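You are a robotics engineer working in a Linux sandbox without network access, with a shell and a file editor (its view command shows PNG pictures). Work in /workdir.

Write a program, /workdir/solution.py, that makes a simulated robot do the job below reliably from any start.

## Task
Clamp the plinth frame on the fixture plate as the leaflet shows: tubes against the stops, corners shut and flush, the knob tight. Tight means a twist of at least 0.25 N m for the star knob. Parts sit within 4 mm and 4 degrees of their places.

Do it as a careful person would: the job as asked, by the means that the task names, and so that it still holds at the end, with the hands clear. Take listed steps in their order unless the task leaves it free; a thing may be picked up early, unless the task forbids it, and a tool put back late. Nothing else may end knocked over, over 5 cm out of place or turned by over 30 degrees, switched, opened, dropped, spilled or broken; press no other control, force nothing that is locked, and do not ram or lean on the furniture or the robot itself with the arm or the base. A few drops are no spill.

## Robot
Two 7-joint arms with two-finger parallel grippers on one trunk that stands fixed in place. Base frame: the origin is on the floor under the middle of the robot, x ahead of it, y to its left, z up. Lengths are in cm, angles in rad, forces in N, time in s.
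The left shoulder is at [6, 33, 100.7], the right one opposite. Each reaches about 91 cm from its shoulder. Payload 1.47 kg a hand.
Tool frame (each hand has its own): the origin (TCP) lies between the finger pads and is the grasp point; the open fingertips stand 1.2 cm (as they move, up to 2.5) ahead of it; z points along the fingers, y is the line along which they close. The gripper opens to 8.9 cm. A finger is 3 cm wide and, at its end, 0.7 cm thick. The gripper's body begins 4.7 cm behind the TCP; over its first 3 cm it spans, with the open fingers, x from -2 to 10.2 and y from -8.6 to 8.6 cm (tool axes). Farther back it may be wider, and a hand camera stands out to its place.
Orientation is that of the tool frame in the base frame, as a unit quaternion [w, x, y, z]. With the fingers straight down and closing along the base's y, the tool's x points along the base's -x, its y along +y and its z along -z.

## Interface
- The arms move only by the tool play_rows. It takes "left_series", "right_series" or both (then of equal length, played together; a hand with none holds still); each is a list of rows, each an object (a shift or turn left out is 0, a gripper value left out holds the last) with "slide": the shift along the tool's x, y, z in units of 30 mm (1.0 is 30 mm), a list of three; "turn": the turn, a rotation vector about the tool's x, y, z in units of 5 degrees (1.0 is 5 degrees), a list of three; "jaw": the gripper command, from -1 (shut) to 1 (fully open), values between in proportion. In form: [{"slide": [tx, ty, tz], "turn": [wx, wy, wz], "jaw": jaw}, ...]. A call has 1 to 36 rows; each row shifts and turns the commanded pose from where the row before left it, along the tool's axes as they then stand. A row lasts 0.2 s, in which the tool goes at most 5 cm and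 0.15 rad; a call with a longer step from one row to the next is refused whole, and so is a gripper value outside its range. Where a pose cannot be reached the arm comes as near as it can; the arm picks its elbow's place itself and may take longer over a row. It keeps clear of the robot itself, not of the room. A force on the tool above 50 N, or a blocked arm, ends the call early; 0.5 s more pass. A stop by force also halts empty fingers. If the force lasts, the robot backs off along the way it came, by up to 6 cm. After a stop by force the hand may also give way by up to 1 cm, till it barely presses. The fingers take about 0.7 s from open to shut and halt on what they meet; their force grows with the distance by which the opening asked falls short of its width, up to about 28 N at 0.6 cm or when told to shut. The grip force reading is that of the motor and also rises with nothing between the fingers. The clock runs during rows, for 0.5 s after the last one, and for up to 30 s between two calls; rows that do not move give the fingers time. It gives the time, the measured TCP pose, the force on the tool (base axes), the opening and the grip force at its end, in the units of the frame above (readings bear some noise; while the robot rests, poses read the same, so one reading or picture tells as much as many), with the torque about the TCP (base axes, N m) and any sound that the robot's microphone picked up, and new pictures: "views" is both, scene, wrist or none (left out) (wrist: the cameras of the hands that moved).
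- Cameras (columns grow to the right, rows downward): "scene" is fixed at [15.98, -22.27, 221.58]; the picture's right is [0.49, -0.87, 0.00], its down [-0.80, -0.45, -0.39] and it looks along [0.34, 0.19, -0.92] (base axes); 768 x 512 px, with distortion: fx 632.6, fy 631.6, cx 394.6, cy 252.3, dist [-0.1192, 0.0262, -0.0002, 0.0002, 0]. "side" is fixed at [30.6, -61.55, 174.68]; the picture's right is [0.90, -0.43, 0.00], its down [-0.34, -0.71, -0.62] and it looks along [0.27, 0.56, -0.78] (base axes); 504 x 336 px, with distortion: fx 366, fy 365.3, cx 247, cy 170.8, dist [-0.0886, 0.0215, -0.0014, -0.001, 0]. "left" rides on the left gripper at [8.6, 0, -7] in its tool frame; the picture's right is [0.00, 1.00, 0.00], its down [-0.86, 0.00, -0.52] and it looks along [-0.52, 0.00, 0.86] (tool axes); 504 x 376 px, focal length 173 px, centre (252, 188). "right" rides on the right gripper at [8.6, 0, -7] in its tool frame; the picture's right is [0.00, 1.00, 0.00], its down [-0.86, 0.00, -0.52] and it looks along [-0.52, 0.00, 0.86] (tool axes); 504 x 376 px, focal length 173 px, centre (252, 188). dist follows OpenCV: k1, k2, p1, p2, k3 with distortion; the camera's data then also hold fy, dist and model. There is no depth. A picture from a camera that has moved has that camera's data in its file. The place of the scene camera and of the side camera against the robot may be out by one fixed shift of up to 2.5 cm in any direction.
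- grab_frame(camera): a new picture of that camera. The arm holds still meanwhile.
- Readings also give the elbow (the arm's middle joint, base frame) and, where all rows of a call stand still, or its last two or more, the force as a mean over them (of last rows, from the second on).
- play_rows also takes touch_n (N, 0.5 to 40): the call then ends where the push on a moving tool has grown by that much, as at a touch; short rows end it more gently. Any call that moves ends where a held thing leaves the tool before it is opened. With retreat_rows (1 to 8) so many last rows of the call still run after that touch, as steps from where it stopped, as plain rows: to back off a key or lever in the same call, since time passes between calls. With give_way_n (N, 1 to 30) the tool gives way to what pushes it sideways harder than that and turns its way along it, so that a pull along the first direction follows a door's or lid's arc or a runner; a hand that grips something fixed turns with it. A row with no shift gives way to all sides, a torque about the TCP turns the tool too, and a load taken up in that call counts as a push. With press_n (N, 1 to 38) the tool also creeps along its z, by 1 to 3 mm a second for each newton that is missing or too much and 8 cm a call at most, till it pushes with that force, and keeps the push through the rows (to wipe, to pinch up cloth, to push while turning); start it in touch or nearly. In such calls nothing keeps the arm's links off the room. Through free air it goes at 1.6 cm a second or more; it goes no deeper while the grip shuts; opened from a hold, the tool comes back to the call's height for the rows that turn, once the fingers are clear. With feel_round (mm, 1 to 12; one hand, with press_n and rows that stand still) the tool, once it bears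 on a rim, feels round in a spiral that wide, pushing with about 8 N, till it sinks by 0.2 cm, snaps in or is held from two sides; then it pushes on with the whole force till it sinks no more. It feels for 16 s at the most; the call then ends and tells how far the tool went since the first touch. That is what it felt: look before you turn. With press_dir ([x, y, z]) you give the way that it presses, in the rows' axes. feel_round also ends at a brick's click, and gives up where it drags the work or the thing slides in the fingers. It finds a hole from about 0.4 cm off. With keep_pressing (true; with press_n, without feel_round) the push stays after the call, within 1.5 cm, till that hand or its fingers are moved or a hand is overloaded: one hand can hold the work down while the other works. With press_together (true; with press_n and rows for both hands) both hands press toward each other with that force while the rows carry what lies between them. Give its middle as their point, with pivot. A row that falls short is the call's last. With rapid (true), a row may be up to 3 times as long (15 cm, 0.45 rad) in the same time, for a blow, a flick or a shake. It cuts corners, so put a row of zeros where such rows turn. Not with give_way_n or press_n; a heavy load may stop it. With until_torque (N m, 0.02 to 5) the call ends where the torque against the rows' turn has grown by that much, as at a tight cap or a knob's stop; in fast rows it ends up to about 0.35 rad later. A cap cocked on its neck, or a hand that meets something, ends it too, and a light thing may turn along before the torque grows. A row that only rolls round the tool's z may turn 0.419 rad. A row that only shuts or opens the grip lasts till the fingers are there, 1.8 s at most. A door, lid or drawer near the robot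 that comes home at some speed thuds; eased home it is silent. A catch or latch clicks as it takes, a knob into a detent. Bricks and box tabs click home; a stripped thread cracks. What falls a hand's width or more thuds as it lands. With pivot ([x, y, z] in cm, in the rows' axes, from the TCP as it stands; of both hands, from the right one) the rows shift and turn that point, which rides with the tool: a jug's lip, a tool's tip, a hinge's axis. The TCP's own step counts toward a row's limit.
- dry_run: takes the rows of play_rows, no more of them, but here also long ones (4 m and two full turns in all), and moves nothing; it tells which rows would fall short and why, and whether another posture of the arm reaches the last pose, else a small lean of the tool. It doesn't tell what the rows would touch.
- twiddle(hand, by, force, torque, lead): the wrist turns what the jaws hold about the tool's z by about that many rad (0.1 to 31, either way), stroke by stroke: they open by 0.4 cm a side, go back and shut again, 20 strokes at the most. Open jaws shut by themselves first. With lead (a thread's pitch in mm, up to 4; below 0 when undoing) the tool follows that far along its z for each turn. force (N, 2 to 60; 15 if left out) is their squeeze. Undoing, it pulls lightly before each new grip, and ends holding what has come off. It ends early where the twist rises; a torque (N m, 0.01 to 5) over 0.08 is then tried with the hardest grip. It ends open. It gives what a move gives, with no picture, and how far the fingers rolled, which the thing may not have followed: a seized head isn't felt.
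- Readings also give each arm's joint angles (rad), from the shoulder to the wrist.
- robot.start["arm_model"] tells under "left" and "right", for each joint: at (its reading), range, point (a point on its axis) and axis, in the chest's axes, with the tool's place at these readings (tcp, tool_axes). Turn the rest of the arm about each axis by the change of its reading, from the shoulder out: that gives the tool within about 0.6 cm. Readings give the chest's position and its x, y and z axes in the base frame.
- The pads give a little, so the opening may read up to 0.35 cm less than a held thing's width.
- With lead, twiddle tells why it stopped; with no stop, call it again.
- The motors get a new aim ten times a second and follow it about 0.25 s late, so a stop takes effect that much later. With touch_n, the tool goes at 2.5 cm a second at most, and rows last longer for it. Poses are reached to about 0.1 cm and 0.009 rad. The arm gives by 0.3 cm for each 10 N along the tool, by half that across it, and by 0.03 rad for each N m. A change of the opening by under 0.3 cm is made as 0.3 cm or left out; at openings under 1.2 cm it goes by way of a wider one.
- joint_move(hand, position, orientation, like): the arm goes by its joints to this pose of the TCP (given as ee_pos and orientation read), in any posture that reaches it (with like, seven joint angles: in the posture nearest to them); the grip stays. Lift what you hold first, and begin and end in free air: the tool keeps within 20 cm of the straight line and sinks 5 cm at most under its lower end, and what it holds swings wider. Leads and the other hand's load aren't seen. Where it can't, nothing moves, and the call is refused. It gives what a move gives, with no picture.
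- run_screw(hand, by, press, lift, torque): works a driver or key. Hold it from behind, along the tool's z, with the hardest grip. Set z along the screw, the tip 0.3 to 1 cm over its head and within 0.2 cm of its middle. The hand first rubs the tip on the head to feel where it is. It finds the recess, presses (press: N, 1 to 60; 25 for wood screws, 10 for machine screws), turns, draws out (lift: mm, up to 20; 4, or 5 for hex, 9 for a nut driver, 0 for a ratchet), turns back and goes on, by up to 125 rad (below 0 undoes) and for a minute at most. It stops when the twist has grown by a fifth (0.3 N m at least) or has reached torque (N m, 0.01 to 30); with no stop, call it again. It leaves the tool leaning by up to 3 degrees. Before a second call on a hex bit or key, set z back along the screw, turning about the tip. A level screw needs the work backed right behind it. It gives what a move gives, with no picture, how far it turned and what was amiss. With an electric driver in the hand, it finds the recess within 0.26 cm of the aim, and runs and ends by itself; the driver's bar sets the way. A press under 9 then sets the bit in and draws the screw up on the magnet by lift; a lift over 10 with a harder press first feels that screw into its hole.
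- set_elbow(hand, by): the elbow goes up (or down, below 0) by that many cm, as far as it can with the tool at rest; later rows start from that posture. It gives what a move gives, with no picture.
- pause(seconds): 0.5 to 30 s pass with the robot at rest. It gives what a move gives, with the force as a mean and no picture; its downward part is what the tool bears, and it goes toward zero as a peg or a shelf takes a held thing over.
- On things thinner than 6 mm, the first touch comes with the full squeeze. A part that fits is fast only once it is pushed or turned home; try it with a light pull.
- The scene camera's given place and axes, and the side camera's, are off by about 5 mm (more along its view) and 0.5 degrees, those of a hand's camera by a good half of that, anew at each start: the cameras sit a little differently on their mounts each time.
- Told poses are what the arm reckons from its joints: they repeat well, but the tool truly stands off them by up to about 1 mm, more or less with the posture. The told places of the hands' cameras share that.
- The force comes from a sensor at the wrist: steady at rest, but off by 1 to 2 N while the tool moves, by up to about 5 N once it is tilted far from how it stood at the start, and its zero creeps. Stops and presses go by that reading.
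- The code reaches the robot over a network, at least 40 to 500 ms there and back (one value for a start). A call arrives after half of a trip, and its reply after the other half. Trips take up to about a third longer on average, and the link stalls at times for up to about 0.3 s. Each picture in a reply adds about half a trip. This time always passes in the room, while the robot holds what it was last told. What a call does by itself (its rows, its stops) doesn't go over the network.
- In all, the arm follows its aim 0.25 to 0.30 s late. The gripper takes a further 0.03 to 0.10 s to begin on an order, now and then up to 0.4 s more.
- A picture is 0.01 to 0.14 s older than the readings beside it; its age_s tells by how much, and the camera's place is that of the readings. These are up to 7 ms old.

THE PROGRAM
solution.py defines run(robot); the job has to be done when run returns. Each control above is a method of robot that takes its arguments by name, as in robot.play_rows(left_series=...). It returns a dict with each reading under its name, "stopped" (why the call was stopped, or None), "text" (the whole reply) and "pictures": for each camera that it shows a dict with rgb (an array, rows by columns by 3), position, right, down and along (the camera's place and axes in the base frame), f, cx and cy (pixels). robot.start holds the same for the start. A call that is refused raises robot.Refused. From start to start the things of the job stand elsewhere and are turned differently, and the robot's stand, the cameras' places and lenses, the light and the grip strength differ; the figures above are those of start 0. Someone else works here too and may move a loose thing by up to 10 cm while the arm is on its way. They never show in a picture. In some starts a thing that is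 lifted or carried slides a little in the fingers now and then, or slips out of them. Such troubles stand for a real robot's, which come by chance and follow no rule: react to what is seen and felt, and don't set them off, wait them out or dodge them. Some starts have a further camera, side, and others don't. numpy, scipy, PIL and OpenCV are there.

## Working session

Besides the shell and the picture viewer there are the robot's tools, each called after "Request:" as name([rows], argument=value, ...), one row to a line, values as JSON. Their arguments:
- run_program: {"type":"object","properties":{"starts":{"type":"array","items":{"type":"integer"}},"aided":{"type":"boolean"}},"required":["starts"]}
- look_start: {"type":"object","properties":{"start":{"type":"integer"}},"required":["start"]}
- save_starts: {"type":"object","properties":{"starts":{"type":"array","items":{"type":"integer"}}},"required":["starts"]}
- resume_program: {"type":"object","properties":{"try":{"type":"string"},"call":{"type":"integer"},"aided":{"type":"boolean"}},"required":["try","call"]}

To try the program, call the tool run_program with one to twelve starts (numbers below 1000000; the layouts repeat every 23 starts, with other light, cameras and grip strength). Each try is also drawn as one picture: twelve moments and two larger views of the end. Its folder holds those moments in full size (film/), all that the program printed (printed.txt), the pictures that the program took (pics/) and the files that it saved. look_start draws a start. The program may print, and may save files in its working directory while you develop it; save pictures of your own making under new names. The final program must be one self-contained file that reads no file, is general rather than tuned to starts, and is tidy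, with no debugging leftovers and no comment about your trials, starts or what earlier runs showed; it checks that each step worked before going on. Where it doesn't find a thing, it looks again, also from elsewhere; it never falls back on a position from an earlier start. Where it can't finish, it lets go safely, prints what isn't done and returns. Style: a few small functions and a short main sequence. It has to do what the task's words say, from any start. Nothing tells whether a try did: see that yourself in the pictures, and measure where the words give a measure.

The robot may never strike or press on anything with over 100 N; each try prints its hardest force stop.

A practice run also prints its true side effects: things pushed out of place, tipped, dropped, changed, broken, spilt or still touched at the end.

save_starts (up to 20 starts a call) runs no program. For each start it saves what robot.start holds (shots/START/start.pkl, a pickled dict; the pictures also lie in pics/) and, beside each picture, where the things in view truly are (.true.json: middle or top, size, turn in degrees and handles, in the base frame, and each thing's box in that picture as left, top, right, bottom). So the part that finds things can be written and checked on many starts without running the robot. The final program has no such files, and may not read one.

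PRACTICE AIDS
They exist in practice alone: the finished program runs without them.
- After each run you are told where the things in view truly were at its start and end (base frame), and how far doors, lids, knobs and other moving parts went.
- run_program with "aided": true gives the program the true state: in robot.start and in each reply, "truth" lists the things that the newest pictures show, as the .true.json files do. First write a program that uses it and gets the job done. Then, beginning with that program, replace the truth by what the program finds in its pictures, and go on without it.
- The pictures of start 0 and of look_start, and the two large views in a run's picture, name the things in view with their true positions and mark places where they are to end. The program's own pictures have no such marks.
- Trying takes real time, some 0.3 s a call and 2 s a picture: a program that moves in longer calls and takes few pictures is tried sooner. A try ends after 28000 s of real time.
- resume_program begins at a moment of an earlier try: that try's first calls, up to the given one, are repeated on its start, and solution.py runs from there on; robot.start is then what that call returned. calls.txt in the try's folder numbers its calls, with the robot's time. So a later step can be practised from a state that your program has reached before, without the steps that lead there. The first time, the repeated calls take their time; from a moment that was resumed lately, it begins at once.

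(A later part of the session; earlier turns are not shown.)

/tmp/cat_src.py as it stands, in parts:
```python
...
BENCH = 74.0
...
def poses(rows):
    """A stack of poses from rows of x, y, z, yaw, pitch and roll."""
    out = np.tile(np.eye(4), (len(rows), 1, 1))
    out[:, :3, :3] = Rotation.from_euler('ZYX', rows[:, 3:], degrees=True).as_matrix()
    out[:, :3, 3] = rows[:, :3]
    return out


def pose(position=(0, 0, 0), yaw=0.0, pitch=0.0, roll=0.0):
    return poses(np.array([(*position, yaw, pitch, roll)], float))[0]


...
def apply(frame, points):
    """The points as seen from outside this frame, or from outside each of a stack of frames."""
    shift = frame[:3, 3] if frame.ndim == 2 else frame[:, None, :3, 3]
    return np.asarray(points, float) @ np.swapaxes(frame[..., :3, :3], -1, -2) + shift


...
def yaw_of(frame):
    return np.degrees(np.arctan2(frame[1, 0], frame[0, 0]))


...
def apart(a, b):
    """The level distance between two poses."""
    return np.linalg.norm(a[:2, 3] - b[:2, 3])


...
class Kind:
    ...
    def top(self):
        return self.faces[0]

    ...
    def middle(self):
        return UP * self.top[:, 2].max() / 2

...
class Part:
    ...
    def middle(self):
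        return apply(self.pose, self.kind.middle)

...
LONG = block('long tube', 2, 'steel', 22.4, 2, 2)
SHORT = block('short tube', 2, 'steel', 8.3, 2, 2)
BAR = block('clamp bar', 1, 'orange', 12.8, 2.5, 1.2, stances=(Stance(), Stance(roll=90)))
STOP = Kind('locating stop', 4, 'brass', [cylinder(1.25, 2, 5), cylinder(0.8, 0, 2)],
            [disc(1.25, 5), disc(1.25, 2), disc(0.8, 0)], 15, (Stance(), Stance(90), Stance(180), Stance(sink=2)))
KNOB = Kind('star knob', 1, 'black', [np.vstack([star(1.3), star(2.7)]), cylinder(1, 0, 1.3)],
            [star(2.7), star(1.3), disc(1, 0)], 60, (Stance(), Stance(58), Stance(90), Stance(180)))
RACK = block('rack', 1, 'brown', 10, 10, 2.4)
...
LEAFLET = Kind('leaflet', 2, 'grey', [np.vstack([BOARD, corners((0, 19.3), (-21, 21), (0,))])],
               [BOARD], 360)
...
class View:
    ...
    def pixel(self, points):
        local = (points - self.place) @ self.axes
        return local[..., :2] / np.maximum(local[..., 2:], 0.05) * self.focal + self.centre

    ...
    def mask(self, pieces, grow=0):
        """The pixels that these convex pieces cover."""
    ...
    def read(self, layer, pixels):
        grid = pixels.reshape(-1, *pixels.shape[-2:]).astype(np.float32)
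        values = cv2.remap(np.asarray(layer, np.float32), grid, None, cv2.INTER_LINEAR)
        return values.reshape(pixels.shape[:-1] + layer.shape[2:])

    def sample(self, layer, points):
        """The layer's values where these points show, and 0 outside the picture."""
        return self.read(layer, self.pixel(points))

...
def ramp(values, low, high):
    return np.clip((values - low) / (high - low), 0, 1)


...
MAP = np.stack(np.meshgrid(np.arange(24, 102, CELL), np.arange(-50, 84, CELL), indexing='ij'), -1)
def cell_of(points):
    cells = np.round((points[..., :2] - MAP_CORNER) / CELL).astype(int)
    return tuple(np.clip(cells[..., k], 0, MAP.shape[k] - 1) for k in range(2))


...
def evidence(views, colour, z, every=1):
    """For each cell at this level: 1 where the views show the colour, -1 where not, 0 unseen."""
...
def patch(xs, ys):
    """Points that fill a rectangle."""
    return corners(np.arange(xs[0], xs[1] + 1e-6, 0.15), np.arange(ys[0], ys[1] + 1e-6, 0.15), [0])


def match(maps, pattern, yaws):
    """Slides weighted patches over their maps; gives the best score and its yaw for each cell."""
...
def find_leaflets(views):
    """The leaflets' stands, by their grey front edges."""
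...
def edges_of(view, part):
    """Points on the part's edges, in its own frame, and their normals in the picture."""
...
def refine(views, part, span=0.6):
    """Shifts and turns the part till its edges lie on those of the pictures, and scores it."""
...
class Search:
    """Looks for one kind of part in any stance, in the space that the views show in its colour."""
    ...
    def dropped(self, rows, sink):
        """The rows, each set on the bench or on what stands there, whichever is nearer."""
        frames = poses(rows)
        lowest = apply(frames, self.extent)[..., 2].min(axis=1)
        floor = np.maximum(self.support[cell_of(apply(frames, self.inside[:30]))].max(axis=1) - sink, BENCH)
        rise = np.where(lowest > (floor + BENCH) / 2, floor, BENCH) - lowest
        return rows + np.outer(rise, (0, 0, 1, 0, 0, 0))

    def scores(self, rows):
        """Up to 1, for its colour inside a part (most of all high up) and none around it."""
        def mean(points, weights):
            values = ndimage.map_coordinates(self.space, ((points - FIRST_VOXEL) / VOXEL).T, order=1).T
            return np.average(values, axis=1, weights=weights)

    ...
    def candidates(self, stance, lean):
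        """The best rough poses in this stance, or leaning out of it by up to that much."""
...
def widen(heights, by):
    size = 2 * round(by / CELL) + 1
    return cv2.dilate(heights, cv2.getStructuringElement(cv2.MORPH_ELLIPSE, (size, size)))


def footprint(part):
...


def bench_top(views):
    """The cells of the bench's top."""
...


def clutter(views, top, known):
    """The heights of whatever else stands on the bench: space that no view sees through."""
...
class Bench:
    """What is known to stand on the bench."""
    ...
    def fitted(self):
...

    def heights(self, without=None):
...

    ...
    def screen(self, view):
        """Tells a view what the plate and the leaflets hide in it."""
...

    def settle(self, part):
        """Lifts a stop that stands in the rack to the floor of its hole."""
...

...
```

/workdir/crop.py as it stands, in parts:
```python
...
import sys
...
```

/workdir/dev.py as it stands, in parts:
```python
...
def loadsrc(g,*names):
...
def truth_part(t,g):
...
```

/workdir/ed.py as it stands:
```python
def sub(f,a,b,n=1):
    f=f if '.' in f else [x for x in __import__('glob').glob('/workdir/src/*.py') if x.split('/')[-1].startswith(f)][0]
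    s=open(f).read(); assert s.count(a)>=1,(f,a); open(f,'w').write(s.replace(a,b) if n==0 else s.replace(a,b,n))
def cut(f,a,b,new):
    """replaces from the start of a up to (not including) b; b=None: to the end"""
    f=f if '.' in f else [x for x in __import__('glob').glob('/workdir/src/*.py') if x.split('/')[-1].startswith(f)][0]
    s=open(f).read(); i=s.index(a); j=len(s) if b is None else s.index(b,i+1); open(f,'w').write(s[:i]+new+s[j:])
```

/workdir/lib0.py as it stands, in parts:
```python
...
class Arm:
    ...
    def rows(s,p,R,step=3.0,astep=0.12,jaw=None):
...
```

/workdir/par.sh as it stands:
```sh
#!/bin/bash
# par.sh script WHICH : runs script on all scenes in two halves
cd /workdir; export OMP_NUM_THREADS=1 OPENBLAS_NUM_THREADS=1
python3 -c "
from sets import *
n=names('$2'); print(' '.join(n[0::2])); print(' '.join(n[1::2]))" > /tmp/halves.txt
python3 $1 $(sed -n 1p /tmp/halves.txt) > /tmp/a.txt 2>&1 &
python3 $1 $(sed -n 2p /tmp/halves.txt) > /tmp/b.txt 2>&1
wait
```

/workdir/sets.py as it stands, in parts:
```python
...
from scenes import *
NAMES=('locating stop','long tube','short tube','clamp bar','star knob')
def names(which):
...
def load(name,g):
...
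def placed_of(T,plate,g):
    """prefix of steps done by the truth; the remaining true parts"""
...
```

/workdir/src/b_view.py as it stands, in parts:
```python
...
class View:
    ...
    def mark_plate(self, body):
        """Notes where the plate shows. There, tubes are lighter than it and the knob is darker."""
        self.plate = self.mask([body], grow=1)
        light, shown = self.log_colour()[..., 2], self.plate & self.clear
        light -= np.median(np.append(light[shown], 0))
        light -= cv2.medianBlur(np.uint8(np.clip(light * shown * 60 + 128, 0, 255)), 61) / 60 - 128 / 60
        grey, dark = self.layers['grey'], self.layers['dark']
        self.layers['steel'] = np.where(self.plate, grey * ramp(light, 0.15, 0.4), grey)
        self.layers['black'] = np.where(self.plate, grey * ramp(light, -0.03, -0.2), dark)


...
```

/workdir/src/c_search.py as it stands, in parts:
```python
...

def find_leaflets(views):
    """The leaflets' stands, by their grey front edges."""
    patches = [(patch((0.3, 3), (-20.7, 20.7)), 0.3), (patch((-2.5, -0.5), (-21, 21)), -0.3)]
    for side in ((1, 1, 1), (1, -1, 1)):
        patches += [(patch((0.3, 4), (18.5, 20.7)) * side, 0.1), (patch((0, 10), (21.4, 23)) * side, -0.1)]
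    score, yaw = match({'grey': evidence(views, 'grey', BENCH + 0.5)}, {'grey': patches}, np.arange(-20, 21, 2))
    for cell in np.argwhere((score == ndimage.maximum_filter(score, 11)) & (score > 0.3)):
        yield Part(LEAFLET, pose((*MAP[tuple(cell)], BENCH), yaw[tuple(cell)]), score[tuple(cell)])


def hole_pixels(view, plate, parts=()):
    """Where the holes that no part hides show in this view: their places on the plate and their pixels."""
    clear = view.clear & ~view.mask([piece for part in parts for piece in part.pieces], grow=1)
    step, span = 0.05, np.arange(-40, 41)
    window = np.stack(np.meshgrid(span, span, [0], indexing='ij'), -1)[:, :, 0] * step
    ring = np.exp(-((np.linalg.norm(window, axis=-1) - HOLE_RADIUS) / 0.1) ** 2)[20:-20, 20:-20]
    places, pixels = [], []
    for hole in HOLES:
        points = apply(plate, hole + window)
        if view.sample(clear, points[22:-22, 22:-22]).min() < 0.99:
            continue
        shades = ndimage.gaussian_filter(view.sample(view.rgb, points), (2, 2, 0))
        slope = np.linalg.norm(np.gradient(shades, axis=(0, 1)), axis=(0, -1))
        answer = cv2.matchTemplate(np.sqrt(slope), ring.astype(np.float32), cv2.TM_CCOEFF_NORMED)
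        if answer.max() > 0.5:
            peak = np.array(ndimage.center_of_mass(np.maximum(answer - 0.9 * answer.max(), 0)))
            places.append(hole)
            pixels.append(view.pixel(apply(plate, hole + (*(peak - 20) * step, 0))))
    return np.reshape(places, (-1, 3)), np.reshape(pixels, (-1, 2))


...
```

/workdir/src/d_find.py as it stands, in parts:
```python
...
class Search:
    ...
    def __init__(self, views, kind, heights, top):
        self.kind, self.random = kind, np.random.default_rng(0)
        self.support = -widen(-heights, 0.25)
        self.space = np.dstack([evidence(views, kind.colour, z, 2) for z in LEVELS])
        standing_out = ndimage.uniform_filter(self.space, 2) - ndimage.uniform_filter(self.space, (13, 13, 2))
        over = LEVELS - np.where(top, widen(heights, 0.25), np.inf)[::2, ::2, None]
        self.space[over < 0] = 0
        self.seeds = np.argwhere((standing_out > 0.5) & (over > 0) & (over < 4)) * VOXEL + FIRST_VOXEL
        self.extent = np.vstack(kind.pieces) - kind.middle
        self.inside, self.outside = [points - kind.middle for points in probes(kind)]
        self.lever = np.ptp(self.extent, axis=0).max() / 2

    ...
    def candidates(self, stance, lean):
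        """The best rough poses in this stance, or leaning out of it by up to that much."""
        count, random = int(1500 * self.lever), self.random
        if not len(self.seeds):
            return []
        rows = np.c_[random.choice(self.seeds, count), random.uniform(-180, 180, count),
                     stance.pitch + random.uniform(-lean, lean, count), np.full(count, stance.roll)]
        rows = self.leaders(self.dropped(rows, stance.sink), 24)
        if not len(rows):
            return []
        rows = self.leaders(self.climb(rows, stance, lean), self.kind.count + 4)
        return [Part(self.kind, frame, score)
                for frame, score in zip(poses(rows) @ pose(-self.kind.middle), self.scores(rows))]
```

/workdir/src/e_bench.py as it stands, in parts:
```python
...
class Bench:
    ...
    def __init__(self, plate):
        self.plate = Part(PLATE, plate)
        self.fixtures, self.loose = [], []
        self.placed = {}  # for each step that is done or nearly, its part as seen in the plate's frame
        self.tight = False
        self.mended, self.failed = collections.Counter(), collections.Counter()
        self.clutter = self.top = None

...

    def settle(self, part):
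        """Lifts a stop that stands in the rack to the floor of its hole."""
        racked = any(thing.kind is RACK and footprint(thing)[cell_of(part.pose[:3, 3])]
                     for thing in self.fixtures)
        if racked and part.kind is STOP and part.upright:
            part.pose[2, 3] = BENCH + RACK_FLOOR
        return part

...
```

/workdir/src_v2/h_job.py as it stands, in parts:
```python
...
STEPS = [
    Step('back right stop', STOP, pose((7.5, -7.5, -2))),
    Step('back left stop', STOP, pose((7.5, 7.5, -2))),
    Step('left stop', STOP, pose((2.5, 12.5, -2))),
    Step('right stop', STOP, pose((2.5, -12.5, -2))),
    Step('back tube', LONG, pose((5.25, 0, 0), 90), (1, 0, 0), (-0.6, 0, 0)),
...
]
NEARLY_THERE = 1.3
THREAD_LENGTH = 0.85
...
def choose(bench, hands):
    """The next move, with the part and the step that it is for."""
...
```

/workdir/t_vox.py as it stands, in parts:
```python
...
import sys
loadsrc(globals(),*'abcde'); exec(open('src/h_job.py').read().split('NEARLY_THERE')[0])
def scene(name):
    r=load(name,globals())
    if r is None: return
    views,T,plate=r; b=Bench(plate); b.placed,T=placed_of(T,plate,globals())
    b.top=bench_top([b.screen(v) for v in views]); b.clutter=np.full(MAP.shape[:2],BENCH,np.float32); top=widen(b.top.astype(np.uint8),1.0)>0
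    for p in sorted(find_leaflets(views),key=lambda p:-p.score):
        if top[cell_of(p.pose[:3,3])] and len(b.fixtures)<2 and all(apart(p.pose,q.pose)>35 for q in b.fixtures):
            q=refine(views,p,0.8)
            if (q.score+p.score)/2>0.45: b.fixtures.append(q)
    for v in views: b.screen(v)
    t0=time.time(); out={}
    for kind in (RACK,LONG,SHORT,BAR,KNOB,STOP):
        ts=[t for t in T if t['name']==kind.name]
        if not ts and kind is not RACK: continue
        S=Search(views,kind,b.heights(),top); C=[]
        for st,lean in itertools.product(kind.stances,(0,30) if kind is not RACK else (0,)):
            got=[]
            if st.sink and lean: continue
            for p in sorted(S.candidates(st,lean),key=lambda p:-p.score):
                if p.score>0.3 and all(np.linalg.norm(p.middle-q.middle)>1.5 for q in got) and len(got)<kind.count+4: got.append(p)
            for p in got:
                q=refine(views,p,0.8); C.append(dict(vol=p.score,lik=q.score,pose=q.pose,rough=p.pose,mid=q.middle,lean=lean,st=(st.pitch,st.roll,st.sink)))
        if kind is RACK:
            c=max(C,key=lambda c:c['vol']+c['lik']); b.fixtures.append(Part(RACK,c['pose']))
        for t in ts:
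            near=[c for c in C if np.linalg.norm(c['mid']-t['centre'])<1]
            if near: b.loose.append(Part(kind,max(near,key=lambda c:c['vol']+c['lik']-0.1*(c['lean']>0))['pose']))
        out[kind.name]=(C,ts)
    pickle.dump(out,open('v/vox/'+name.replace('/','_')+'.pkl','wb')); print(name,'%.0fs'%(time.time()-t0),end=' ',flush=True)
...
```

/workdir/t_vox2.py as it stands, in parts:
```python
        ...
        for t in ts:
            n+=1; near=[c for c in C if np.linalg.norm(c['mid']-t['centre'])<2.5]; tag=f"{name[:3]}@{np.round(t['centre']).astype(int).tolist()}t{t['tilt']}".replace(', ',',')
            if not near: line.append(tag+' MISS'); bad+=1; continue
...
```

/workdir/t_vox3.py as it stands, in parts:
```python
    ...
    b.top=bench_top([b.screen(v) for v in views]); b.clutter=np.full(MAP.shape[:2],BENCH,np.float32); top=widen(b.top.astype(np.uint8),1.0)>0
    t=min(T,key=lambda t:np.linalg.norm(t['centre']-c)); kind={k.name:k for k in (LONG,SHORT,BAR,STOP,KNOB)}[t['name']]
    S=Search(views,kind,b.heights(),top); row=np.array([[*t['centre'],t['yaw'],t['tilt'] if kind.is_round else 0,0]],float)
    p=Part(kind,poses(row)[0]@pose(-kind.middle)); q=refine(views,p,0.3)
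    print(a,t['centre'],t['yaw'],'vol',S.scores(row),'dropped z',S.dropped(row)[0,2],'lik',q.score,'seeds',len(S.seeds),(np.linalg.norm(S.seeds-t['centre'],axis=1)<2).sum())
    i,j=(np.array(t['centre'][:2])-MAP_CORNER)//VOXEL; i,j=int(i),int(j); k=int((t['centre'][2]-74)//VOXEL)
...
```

```bash
cat /tmp/bash_jobs.1000/d594e39194c2/stdout | tail -n 45; cat /tmp/bash_jobs.1000/d594e39194c2/stderr | tail -3
```

```text
==> /tmp/a.txt <==
9 24s 016/23:049 16s 016/24:019 23s 016/24:049 25s 016/25:042 24s 016/26:034 17s 016/26:062 17s 016/26:092 1s 016/27:034 26s 016/27:064 25s 016/28:047 25s 016/28:078 18s 016/28:108 19s 016/28:138 27s 
==> /tmp/b.txt <==
034 16s 016/23:064 16s 016/24:034 1s 016/25:026 23s 016/25:067 23s 016/26:049 17s 016/26:077 1s 016/27:019 2s 016/27:049 25s 016/28:032 17s 016/28:064 25s 016/28:095 17s 016/28:123 25s 016/28:151 25s 015_0:068 Flon v0.64 l0.81@[66,6,81] | sho@[79,37,75]t0 MISS
015_0:082 Flon v0.61 l0.82@[66,6,81]
015_14:071 loc@[64,19,80]t13 v0.73 l0.81 e0.5 dt13
015_14:084 sho@[62,17,79]t0 MISS | loc@[64,19,80]t13 v0.77 l0.74 e0.6 dt13
015_14:097 loc@[64,19,80]t13 v0.71 l0.65 e0.5 dt13
015_17:038 Flon v0.65 l0.80@[66,6,81]
015_17:068 Flon v0.60 l0.76@[66,7,81]
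015_17:081 Flon v0.64 l0.79@[66,6,81]
015_22:045 Flon v0.66 l0.76@[66,6,81] | sta@[42,-18,75]t0 MISS
015_22:065 Fsta v0.61 l0.70@[79,67,76]
015_2:042 Fsta v0.61 l0.73@[79,66,76]
015_2:074 Fsta v0.61 l0.72@[78,66,76]
015_4:042 Flon v0.67 l0.86@[66,10,81] | Fsho v0.68 l0.71@[66,3,81]
015_6:039 Fsta v0.63 l0.71@[90,34,78]
015_6:069 Fsta v0.60 l0.72@[78,66,76]
016_23:034 Flon v0.67 l0.80@[66,6,81]
016_23:049 sta@[53,0,79]t180 MISS
016_23:064 Flon v0.65 l0.74@[66,5,81] | sta@[53,0,79]t180 MISS
016_24:019 lon@[63,23,79]t170 v0.58 l0.57 e0.4 dt10
016_26:034 Fsho v0.69 l0.66@[64,3,81] | cla@[58,10,80]t96 v0.62 l0.65 e1.1 dt6
016_26:049 cla@[58,10,80]t96 v0.70 l0.75 e1.0 dt6 | sta@[58,-26,76]t90 v0.60 l0.53 e0.7 dt0
016_26:062 sho@[78,40,75]t0 MISS | Fsho v0.67 l0.77@[64,-1,81] | sta@[58,-26,76]t90 v0.60 l0.61 e0.3 dt14
016_27:034 loc@[77,-4,76]t123 v0.61 l0.85 e0.7 dt33
016_27:049 loc@[77,-4,76]t123 v0.61 l0.82 e2.0 dt55
016_27:064 sho@[66,30,75]t134 v0.57 l0.85 e0.4 dt44 | loc@[77,-4,76]t123 v0.61 l0.81 e2.0 dt55
016_28:032 Flon v0.64 l0.74@[66,5,81]
016_28:123 Fsho v0.69 l0.65@[66,7,81] | loc@[65,17,78]t7 v0.57 l0.74 e1.2 dt7
016_28:151 Fsho v0.66 l0.65@[66,9,81]
I014_3 sho@[78,40,75]t0 MISS
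I015_2 Fsta v0.52 l0.81@[52,61,75]
I015_22 sta@[42,-18,75]t0 MISS
L10 sho@[45,40,75]t0 MISS | Fsho v0.59 l0.79@[42,25,77] | sta@[46,-13,75]t0 v0.50 l0.72 e1.0 dt58
L17 sta@[45,-9,75]t0 MISS
L18 sho@[47,42,75]t0 v0.67 l0.78 e1.0 dt0 | sho@[80,37,75]t0 MISS
L2 sho@[43,37,75]t0 v0.51 l0.84 e0.6 dt0
L3 sho@[78,40,75]t0 MISS
28 of 765
```

```bash
cd /workdir; export OMP_NUM_THREADS=1 OPENBLAS_NUM_THREADS=1; python3 - <<'E'
from ed import *
sub('t_vox3.py',"    t=min(T,","""    for p in sorted(find_leaflets(views),key=lambda p:-p.score):
        if top[cell_of(p.pose[:3,3])] and len(b.fixtures)<2 and all(apart(p.pose,q.pose)>35 for q in b.fixtures):
            q=refine(views,p,0.8)
            if (q.score+p.score)/2>0.45: b.fixtures.append(q)
    for v in views: b.screen(v)
    t=min(T,""")
sub('t_vox3.py',"S.dropped(row)","S.dropped(row,0)")
E
python3 t_vox3.py L3@78,40,75 L10@45,40,75 L17@45,-9,75 I015/22@42,-18,75 016/23:049@53,0,79 L10@46,-13,75
```

```text
L3@78,40,75 [78.4, 39.5, 75.0] 175.0 vol [0.3] dropped z 75.0 lik 0.8348687130211554 seeds 9113 0
L10@45,40,75 [44.7, 40.1, 75.0] 9.0 vol [0.29] dropped z 75.0 lik 0.8053134071067894 seeds 10515 63
L17@45,-9,75 [45.2, -8.6, 75.3] -28.0 vol [0.28] dropped z 75.35 lik 0.8567815175467999 seeds 9657 102
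I015/22@42,-18,75 [42.3, -18.3, 75.3] -75.0 vol [0.4] dropped z 75.35 lik 0.8515196346209615 seeds 11430 139
016/23:049@53,0,79 [53.0, 0.1, 79.3] 65.0 vol [0.45] dropped z 79.362451171875 lik 0.7614739252286568 seeds 10474 158
L10@46,-13,75 [45.7, -13.0, 75.3] -169.0 vol [0.4] dropped z 75.35 lik 0.8772533919597266 seeds 8418 129
```

View /workdir/v/c.png

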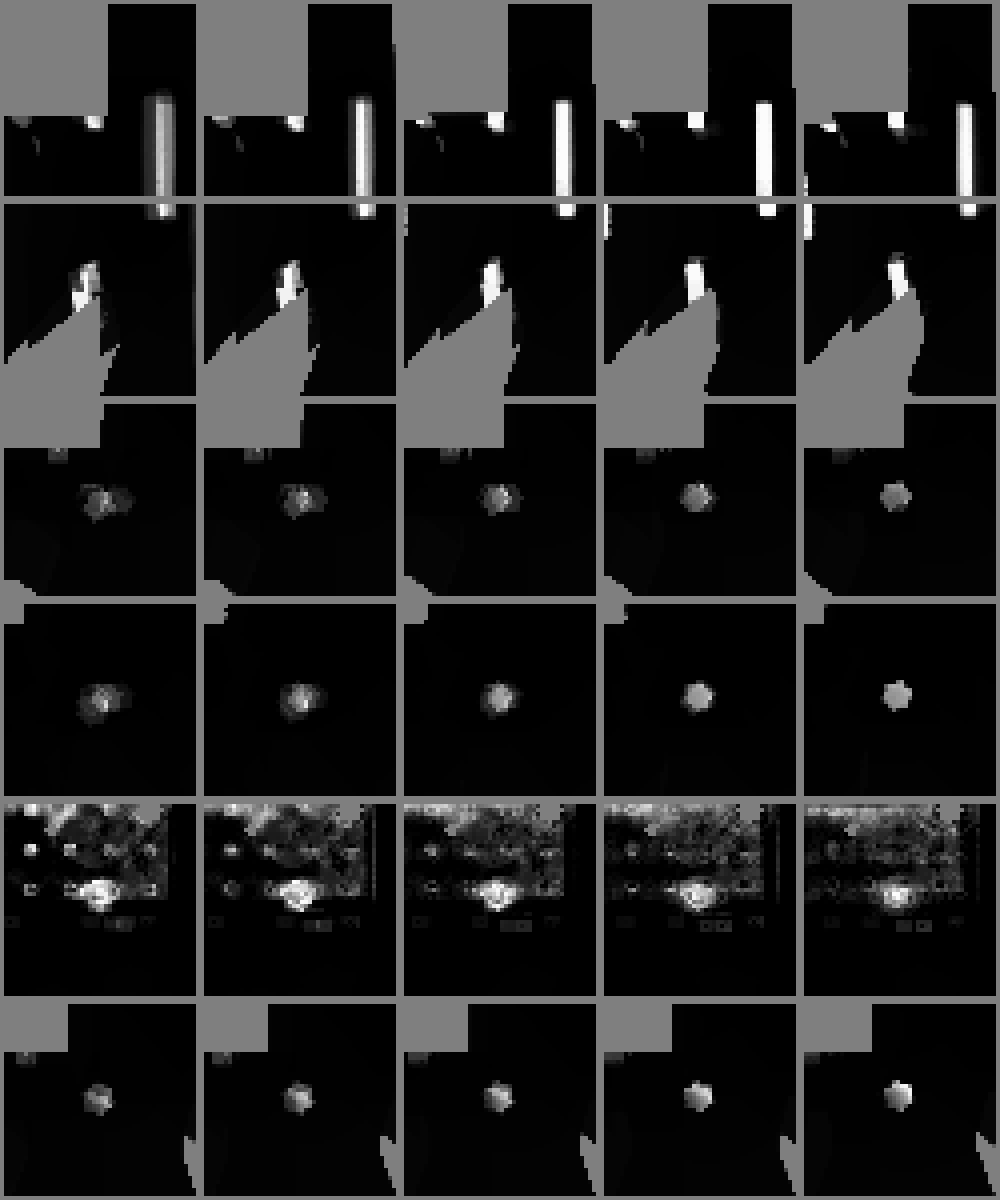

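```bash
cd /workdir; export OMP_NUM_THREADS=1 OPENBLAS_NUM_THREADS=1; python3 - <<'E'
from sets import *
loadsrc(globals(),*'abcde')
for n in ('L3','L18','I014/3'):
    views,T,plate=load(n,globals()); b=Bench(plate); [b.screen(v) for v in views]
    print(n,[(truth_part(t,globals()).pose[:2,3],t['yaw']+90,t['size']) for t in T if t['name']=='leaflet'])
    for p in sorted(find_leaflets(views),key=lambda p:-p.score)[:4]:
        q=refine(views,p,0.8); print('  ',p.pose[:2,3],'%.2f'%p.score,q.pose[:2,3],'%.1f %.2f'%(yaw_of(q.pose),q.score))
E
python3 crop.py 016/26:062@78,40,75
```

```text
L3 [(array([77.75,  6.  ]), 0.0, [42.0, 19.3, 26.5])]
   [77.5   5.75] 0.77 [77.68  5.93] 0.0 0.77
   [76.   59.25] 0.65 [76.23 59.73] 0.1 0.39
   [76.25 70.  ] 0.53 [76.22 69.72] 0.2 0.32
   [76.75 20.25] 0.43 [77.55 20.25] 0.9 0.19
L18 [(array([76.25,  7.9 ]), 0.0, [42.0, 19.3, 26.5])]
   [76.25  7.5 ] 0.76 [76.32  7.73] -0.3 0.75
   [76.5 56.5] 0.61 [76.35 56.85] -0.9 0.32
   [76.25 17.25] 0.55 [76.3  16.23] -0.1 0.43
   [76.75 70.  ] 0.52 [76.52 69.4 ] -0.3 0.33
I014/3 [(array([77.75,  6.  ]), 0.0, [42.0, 19.3, 26.5])]
   [77.5   5.75] 0.75 [77.73  5.93] 0.0 0.69
   [76.   59.25] 0.64 [76.2 59.6] 0.0 0.39
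   [76.25 70.25] 0.52 [76.18 69.9 ] 0.4 0.33
   [51.75 58.75] 0.49 [51.5  59.15] 2.5 0.30
```

View /workdir/v/c.png

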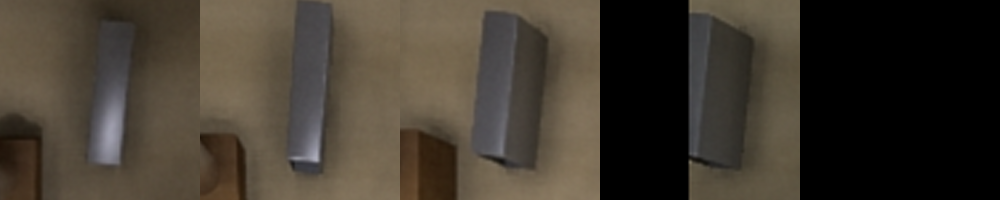

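```bash
cd /workdir; python3 lp.py v/c.png 2 1 $(ls runs/016_start26/*_l_survey.sweep.pkl | sed -n '12,13p')
```

```text
(no output)
```

View /workdir/v/c.png

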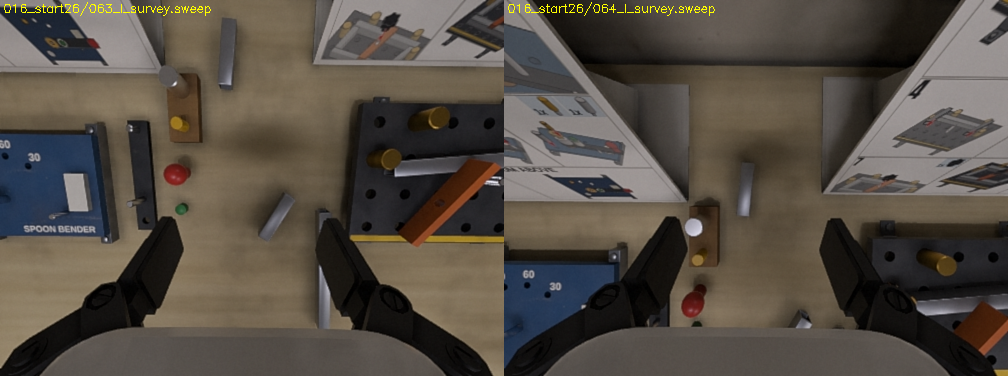

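```bash
cd /workdir; export OMP_NUM_THREADS=1 OPENBLAS_NUM_THREADS=1; python3 - <<'E'
from ed import *
cut('c_','def find_leaflets','def hole_pixels','''def find_leaflets(views):
    """Rough poses of the leaflets' stands: grey along the front, with no wood showing under them."""
    grey = [(patch((0.3, 3), (-20.7, 20.7)), 0.3), (patch((-2.5, -0.5), (-21, 21)), -0.3)]
    for side in ((1, 1, 1), (1, -1, 1)):
        grey += [(patch((0.3, 4), (18.5, 20.7)) * side, 0.1), (patch((0, 10), (21.4, 23)) * side, -0.1)]
    maps = {'grey': evidence(views, 'grey', BENCH + 0.5), 'wood': np.maximum(evidence(views, 'wood', BENCH), 0)}
    pattern = {'grey': grey, 'wood': [(patch((0.5, 10), (-20.5, 20.5)), -2)]}
    score, yaw = match(maps, pattern, np.arange(-20, 21, 2))
    for cell in map(tuple, np.argwhere((score == ndimage.maximum_filter(score, 11)) & (score > 0.3))):
        yield Part(LEAFLET, pose((*MAP[cell], BENCH), yaw[cell]), score[cell])


''')
sub('b_',"        grey, dark = self.layers['grey'], self.layers['dark']\n","        grey = self.layers['grey']\n")
sub('b_',"ramp(light, -0.03, -0.2), dark)","ramp(light, -0.03, -0.2), grey)")
cut('e_','    def settle(',None,'''    def choose(self, views, roughs, found, count):
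        """The likeliest of these rough poses, once refined, and of those found before."""
        for rough in roughs:
            part = refine(views, rough, 0.8)
            part.score = (part.score + rough.score) / 2 - 0.2 * self.is_foreign(part)
            found.append(part)
        chosen, taken = [], np.zeros(MAP.shape[:2], bool)
        for part in sorted(found, key=lambda part: -part.score):
            cells = footprint(part)
            if len(chosen) < count and part.score > 0.4 and taken[cells].mean() < 0.25:
                chosen.append(part)
                taken |= cells
        return chosen

    def is_foreign(self, part):
        return self.others is not None and self.others[cell_of(part.middle)] > part.middle[2]

    def find(self, views, kind):
        """The parts of this kind that are not yet fitted."""
        count = kind.count - sum(part.kind is kind for part in self.fitted)
        if not count:
            return []
        for view in views:
            alike = [piece for part in self.fitted + self.loose for piece in part.pieces
                     if part.kind.colour == kind.colour]
            view.layers[kind.colour][view.mask(alike, grow=1)] = 0.5
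        search, found = Search(views, kind, self.heights(), self.top), []
        for lean in (0, 30):
            roughs = [part for stance in kind.stances for part in search.candidates(stance, lean)]
            found = self.choose(views, roughs, found, count)
            if sum(part.score > 0.72 for part in found) == count:
                break
        return found

    def take_stock(self, views):
        self.fixtures, self.loose = [], []
        self.clutter = np.full(MAP.shape[:2], BENCH, np.float32)
        self.top = bench_top([self.screen(view) for view in views])
        self.fixtures = self.choose(views, find_leaflets(views), [], LEAFLET.count)
        self.fixtures += self.find([self.screen(view) for view in views], RACK)
        for kind in (LONG, SHORT, BAR, KNOB, STOP):
            self.loose += self.find(views, kind)
        self.clutter = clutter(views, self.top, [self.plate] + self.fixtures + self.fitted + self.loose)
''')
sub('e_',"self.clutter = self.top = None","self.clutter = self.others = self.top = None")
sub('d_',"np.where(top, widen(heights, 0.25), np.inf)","np.where(widen(np.uint8(top), 1.0), widen(heights, 0.25), np.inf)")
sub('d_',"""        return [Part(self.kind, frame, score)
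                for frame, score in zip(poses(rows) @ pose(-self.kind.middle), self.scores(rows))]""","""        scores = self.scores(rows) - lean / 250
        return [Part(self.kind, frame, score)
                for frame, score in zip(poses(rows) @ pose(-self.kind.middle), scores) if score > 0.15]""")
E
cat > t_det.py <<'E'
from sets import *
import sys
loadsrc(globals(),*'abcde'); exec(open('src/h_job.py').read().split('NEARLY_THERE')[0])
ALL=[]; _c=Bench.choose
def _ch(self,views,roughs,found,count):
    r=_c(self,views,roughs,found,count); ALL.extend(found); return r
Bench.choose=_ch
def scene(name):
    r=load(name,globals())
    if r is None: return
    views,T,plate=r; b=Bench(plate); b.placed,T=placed_of(T,plate,globals()); t0=time.time(); ALL.clear()
    b.take_stock(views); L=lambda P:[(p.kind.name,p.pose,p.score,p.middle) for p in P]
    pickle.dump(dict(T=T,fix=L(b.fixtures),loose=L(b.loose),all=L(ALL),placed=[(STEPS.index(s),p.pose) for s,p in b.placed.items()],clutter=b.clutter,top=b.top,plate=plate,t=time.time()-t0),open('v/det/'+name.replace('/','_')+'.pkl','wb'))
for n in sys.argv[1:]: scene(n)
E
cat > t_det2.py <<'E'
from dev import *
import sys,collections
def wrap(a,p): return (a+p/2)%p-p/2
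n=bad=0; good=collections.defaultdict(list); false=collections.defaultdict(list); times=[]
for f in sorted(glob.glob('v/det/*.pkl')):
    D=pickle.load(open(f,'rb')); line=[]; left=list(D['loose']); times.append(D['t'])
    fy=sorted(round(p[1][1,3]) for p in D['fix'] if p[0]=='leaflet')
    if len(fy)!=2 or not(3<fy[0]<16 and 65<fy[1]<80): line.append(f'leaflets {fy}')
    rk=[p for p in D['fix'] if p[0]=='rack']
    if not rk or rk[0][3][1]>0: line.append('rack?')
    for t in D['T']:
        n+=1; name=t['name']; rnd=name in('locating stop','star knob'); tag=f"{name[:3]}@{np.round(t['centre']).astype(int).tolist()}t{t['tilt']}".replace(', ',',')
        near=[p for p in left if p[0]==name and np.linalg.norm(p[3]-t['centre'])<2.5]
        if not near: line.append(tag+' MISS'); bad+=1; continue
        p=min(near,key=lambda p:np.linalg.norm(p[3]-t['centre'])); left=[q for q in left if q is not p]; e=np.linalg.norm(p[3]-t['centre']); tilt=np.degrees(np.arccos(np.clip(p[1][2,2],-1,1)))
        dt=abs(tilt-t['tilt']) if rnd else min(abs(wrap(tilt+sg*t['tilt'],180 if 'bar' in name else 90)) for sg in (1,-1))
        good[name].append(p[2])
        if e>0.6 or dt>14 or (dt>2 and t['tilt']%90==0): bad+=1; line.append(tag+f" s{p[2]:.2f} e{e:.1f} dt{dt:.0f}")
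    line+=[f"FALSE {p[0][:3]} {p[2]:.2f}@{p[3].round().astype(int).tolist()}".replace(', ',',') for p in left]
    for name in good:
        s=[p[2] for p in D['all'] if p[0]==name and all(np.linalg.norm(p[3]-t['centre'])>6 for t in D['T'] if t['name']==name)]
        if s: false[name].append(max(s))
    if line: print(f[6:-4],' | '.join(line))
print(bad,'of',n,'time %.0f'%np.mean(times))
for k in good: print(k,'true',np.percentile(good[k],[0,2,10,50]),'false',np.percentile(false[k],[50,90,100]))
E
mkdir -p v/det; ./par.sh t_det.py LIS; tail -c 300 /tmp/a.txt /tmp/b.txt; python3 t_det2.py | cut -c1-260
```

```text
Still running in the background as job /tmp/bash_jobs.1000/20e08d5865d3 (pid 5041).
```

```bash
J=/tmp/bash_jobs.1000/20e08d5865d3; cat $J/rc 2>/dev/null || echo running; tail -n 40 $J/stdout; tail -n 5 $J/stderr; ls /workdir/v/det | wc -l; pgrep -af t_det.py | cut -c1-60
```

```text
0
015_17:056 leaflets [7]
015_17:094 leaflets [7]
015_22:065 leaflets [7]
015_2:029 leaflets [70]
015_2:042 leaflets [5]
015_2:064 leaflets [70]
015_2:074 leaflets [5]
015_6:039 leaflets [5]
015_6:059 loc@[84,-19,75]t90 MISS | FALSE loc 0.73@[68,46,76]
015_6:069 leaflets [5]
016_23:049 leaflets [7]
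016_23:064 sta@[53,0,79]t180 MISS | FALSE sta 0.60@[67,52,76]
016_24:034 leaflets [6] | FALSE lon 0.79@[62,26,75] | FALSE lon 0.77@[65,33,75] | FALSE sho 0.83@[67,15,79] | FALSE sho 0.80@[82,33,75] | FALSE cla 0.80@[44,-12,75] | FALSE sta 0.77@[52,-11,75] | FALSE loc 0.85@[61,-15,76] | FALSE loc 0.85@[67,5,81] | FALSE lo
016_24:049 leaflets [6]
016_25:042 leaflets [6]
016_26:034 leaflets [70] | cla@[58,10,80]t96 s0.64 e1.1 dt6
016_26:049 leaflets [6] | cla@[58,10,80]t96 s0.72 e1.0 dt6 | sta@[58,-26,76]t90 MISS | FALSE sta 0.61@[76,39,77]
016_26:062 sta@[58,-26,76]t90 MISS | FALSE sta 0.64@[68,53,75]
016_26:077 FALSE lon 0.81@[63,5,79] | FALSE lon 0.77@[69,7,79] | FALSE sho 0.82@[65,33,75] | FALSE sho 0.81@[78,39,75] | FALSE cla 0.79@[54,8,79] | FALSE sta 0.62@[75,-3,81] | FALSE loc 0.75@[64,-7,79] | FALSE loc 0.75@[69,13,79] | FALSE loc 0.74@[68,46,76] | 
016_26:092 leaflets [70] | FALSE lon 0.79@[63,5,79] | FALSE lon 0.75@[69,7,79] | FALSE sho 0.83@[51,30,75] | FALSE sho 0.80@[64,28,75] | FALSE cla 0.79@[54,8,79] | FALSE sta 0.75@[58,-26,76] | FALSE loc 0.77@[77,-6,76] | FALSE loc 0.76@[69,13,79] | FALSE loc 0
016_27:019 FALSE lon 0.81@[67,38,75] | FALSE lon 0.77@[56,29,75] | FALSE sho 0.82@[65,45,75] | FALSE sho 0.82@[84,45,75] | FALSE cla 0.81@[58,-19,75] | FALSE sta 0.76@[62,-13,75] | FALSE loc 0.86@[66,-3,81] | FALSE loc 0.84@[74,-29,75] | FALSE loc 0.84@[85,-22
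016_27:034 leaflets [11] | loc@[77,-4,76]t123 MISS | FALSE loc 0.70@[69,51,77]
016_27:049 leaflets [11] | loc@[77,-4,76]t123 MISS | FALSE loc 0.73@[69,51,77]
016_27:064 loc@[77,-4,76]t123 MISS | sho@[66,30,75]t134 s0.72 e0.4 dt44 | FALSE loc 0.72@[69,51,77]
016_28:047 loc@[64,-6,79]t8 MISS | FALSE loc 0.73@[68,46,76]
016_28:123 leaflets [70] | loc@[65,17,78]t7 MISS | loc@[65,18,78]t1 MISS | FALSE loc 0.73@[68,46,76]
016_28:138 leaflets [5] | loc@[64,-6,78]t0 MISS | FALSE loc 0.73@[68,46,76]
I015_4 leaflets [11]
I016_27 leaflets [11]
I016_28 loc@[69,-21,77]t0 MISS | FALSE loc 0.74@[68,46,76]
L18 sho@[47,42,75]t0 s0.72 e1.0 dt0
L2 sho@[43,37,75]t0 s0.67 e0.6 dt0
L21 leaflets [2, 70]
L4 leaflets [11]
24 of 765 time 17
locating stop true [0.7  0.74 0.78 0.82] false [0.73 0.75 0.86]
long tube true [0.58 0.68 0.76 0.8 ] false [0.43 0.49 0.81]
short tube true [0.52 0.65 0.78 0.81] false [0.52 0.55 0.83]
clamp bar true [0.64 0.74 0.77 0.8 ] false [0.24 0.36 0.81]
star knob true [0.66 0.69 0.73 0.77] false [0.62 0.67 0.77]
100
```

```bash
cd /workdir; export OMP_NUM_THREADS=1 OPENBLAS_NUM_THREADS=1; head -n -40 /tmp/bash_jobs.1000/20e08d5865d3/stdout | cut -c1-150; cat > t_leaf.py <<'E'
from sets import *
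import sys
loadsrc(globals(),*'abcde')
for n in sys.argv[1:]:
    views,T,plate=load(n,globals()); b=Bench(plate); [b.screen(v) for v in views]
    print(n,[truth_part(t,globals()).pose[:2,3] for t in T if t['name']=='leaflet'],len(T),end=' ')
    for p in sorted(find_leaflets(views),key=lambda p:-p.score)[:4]:
        q=refine(views,p,0.8); print('| %.2f'%p.score,q.pose[:2,3].round(1),'%.2f'%q.score,end=' ')
    print()
    if len(sys.argv)==2: cv2.imwrite('v/c.png',np.hstack([(evidence(views,c,74.5)[::-1,::-1]*127+127).astype(np.uint8) for c in ('grey','wood')]))
E
python3 t_leaf.py 015/2:064 016/26:034 016/28:123 L4 L21 I016/27 016/24:049 016/24:034; python3 t_leaf.py 015/2:029
```

```text
==> /tmp/a.txt <==

==> /tmp/b.txt <==
015_0:033 leaflets [7]
015_0:092 leaflets [7] | sho@[62,-4,80]t17 s0.58 e0.9 dt17
015_13:029 loc@[88,-21,75]t90 MISS | FALSE loc 0.73@[68,46,76]
015_13:043 leaflets [5]
015_13:111 leaflets [5]
015_14:055 leaflets [6] | loc@[64,19,80]t12 MISS | FALSE loc 0.70@[68,45,76]
015_14:071 loc@[64,-6,78]t0 MISS | FALSE loc 0.75@[69,46,76]
015_14:084 leaflets [70] | loc@[64,19,80]t13 s0.75 e0.6 dt13 | sho@[62,17,79]t0 s0.52 e1.0 dt0
015_14:097 leaflets [6] | loc@[64,19,80]t13 MISS | FALSE loc 0.75@[69,46,77]
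015_17:038 leaflets [70]
015/2:064 [array([77.45,  5.5 ])] 18 | 0.71 [77.6  5.5] 0.00 | 0.63 [76.2 69.7] 0.55 | 0.46 [51.8 81.3] 0.00 | 0.36 [76.2 80.8] 0.00 
016/26:034 [array([77.75,  6.  ])] 18 | 0.72 [77.8  5.9] 0.00 | 0.61 [76.3 69.7] 0.53 | 0.45 [51.7 81.2] 0.00 | 0.35 [76.3 80.6] 0.00 
016/28:123 [array([76.05,  5.23])] 19 | 0.70 [76.1  5.4] 0.00 | 0.61 [76.3 70. ] 0.52 | 0.45 [51.8 80.4] 0.00 | 0.35 [76.3 80.5] 0.00 
L4 [array([77.75, 11.  ])] 18 | 0.78 [77.7 11. ] 0.77 | 0.41 [76.1 74.6] 0.00 | 0.36 [76.1 79.1] 0.00 | 0.33 [86.9 10.5] 0.17 
L21 [array([77.75,  2.07])] 18 | 0.76 [78.   1.8] 0.70 | 0.52 [76.3 69.8] 0.31 | 0.37 [82.6  3.2] 0.37 | 0.36 [77.9 -5. ] 0.46 
I016/27 [array([77.75, 11.  ])] 18 | 0.76 [77.8 11. ] 0.77 | 0.44 [76.1 74.8] 0.00 | 0.36 [76.1 77.3] 0.00 | 0.31 [82.3 10.2] 0.53 
016/24:049 [array([76.15,  6.4 ])] 18 | 0.67 [76.2  6.1] 0.69 | 0.47 [76.1 69.6] 0.33 | 0.47 [76.2 72.3] 0.03 | 0.41 [50.2 81. ] 0.00 
016/24:034 [] 0 | 0.73 [76.1  6.1] 0.83 | 0.36 [76.1 10.5] 0.69 | 0.32 [82.2  6.5] 0.41 | 0.31 [76.1 75. ] 0.00 
015/2:029 [array([77.45,  5.5 ])] 18 | 0.71 [77.6  5.5] 0.00 | 0.60 [76.2 69.8] 0.54 | 0.46 [51.7 81.2] 0.00 | 0.35 [76.2 80.8] 0.00 
```

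View /workdir/v/c.png

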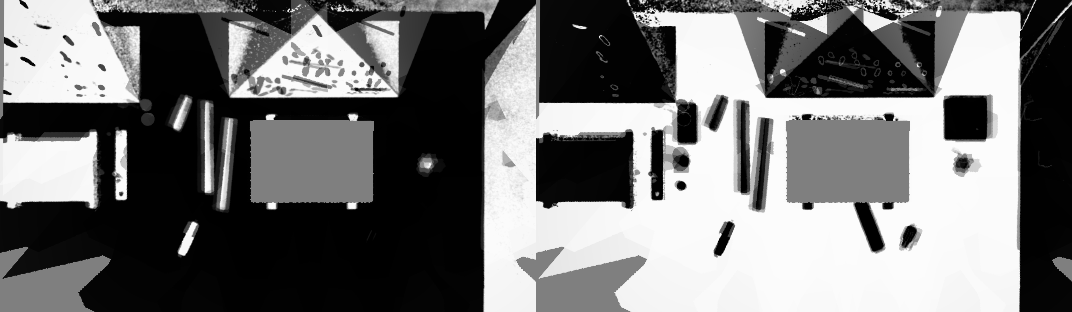

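```bash
cd /workdir; export OMP_NUM_THREADS=1 OPENBLAS_NUM_THREADS=1; cat > t_show.py <<'E'
"""SCENE@x,y,z : crops with the best candidate near that place drawn"""
from sets import *
import sys
loadsrc(globals(),*'abcde'); K={k.name:k for k in (LONG,SHORT,BAR,STOP,KNOB,RACK,LEAFLET)}; rows=[]
for a in sys.argv[1:]:
    name,c=a.split('@'); c=np.array(eval(c),float); V,T,plate=load(name,globals()); D=pickle.load(open('v/det/'+name.replace('/','_')+'.pkl','rb'))
    near=sorted([p for p in D['all'] if np.linalg.norm(p[3]-c)<2.5],key=lambda p:-p[2]); print(a,[(p[0][:3],round(p[2],2),p[3].round(1).tolist(),round(np.degrees(np.arccos(np.clip(p[1][2,2],-1,1))))) for p in near[:2]])
    V=sorted([v for v in V if v.sample(v.clear,c[None,None])[0,0]>0.5],key=lambda v:np.linalg.norm(v.place-c))[:5]; ims=[]; size=200
    for v in V:
        p=v.pixel(c); s=6*v.focal/((c-v.place)@v.axes)[2]; k=size/2/s
        M=np.array([[k,0,size/2-p[0]*k],[0,k,size/2-p[1]*k]]); im=np.ascontiguousarray(cv2.warpAffine(v.rgb,M,(size,size),flags=cv2.INTER_CUBIC).clip(0,255).astype(np.uint8)[...,::-1])
        if near:
            P=Part(K[near[0][0]],near[0][1])
            for q in v.pixel(apply(P.pose,edges_of(v,P)[0]))[::2]: cv2.circle(im,tuple(np.round(M@np.r_[q,1]).astype(int)),0,(0,255,0))
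        ims.append(im)
    rows.append(np.hstack(ims+[np.zeros((size,size,3),np.uint8)]*(5-len(ims))))
cv2.imwrite('v/c.png',np.vstack(rows))
E
python3 t_show.py I016/28@68,46,76 I016/28@69,-21,77 015/13:029@88,-21,75.3 016/26:062@68,53,75 016/26:062@58,-26,76
```

```text
I016/28@68,46,76 [('loc', np.float64(0.74), [68.5, 45.9, 76.5], 180), ('loc', np.float64(0.61), [68.9, 46.5, 76.5], 0)]
I016/28@69,-21,77 [('loc', np.float64(0.73), [69.2, -20.7, 76.9], 0), ('loc', np.float64(0.66), [69.1, -20.7, 76.5], 0)]
015/13:029@88,-21,75.3 [('loc', np.float64(0.66), [87.9, -20.8, 75.2], 90), ('loc', np.float64(0.43), [87.5, -21.6, 76.5], 180)]
016/26:062@68,53,75 [('sta', np.float64(0.64), [68.2, 52.8, 75.4], 180), ('sta', np.float64(0.64), [68.2, 52.8, 75.4], 180)]
016/26:062@58,-26,76 [('sta', np.float64(0.63), [58.4, -25.7, 75.8], 90), ('sta', np.float64(0.5), [58.8, -25.6, 76.1], 150)]
```

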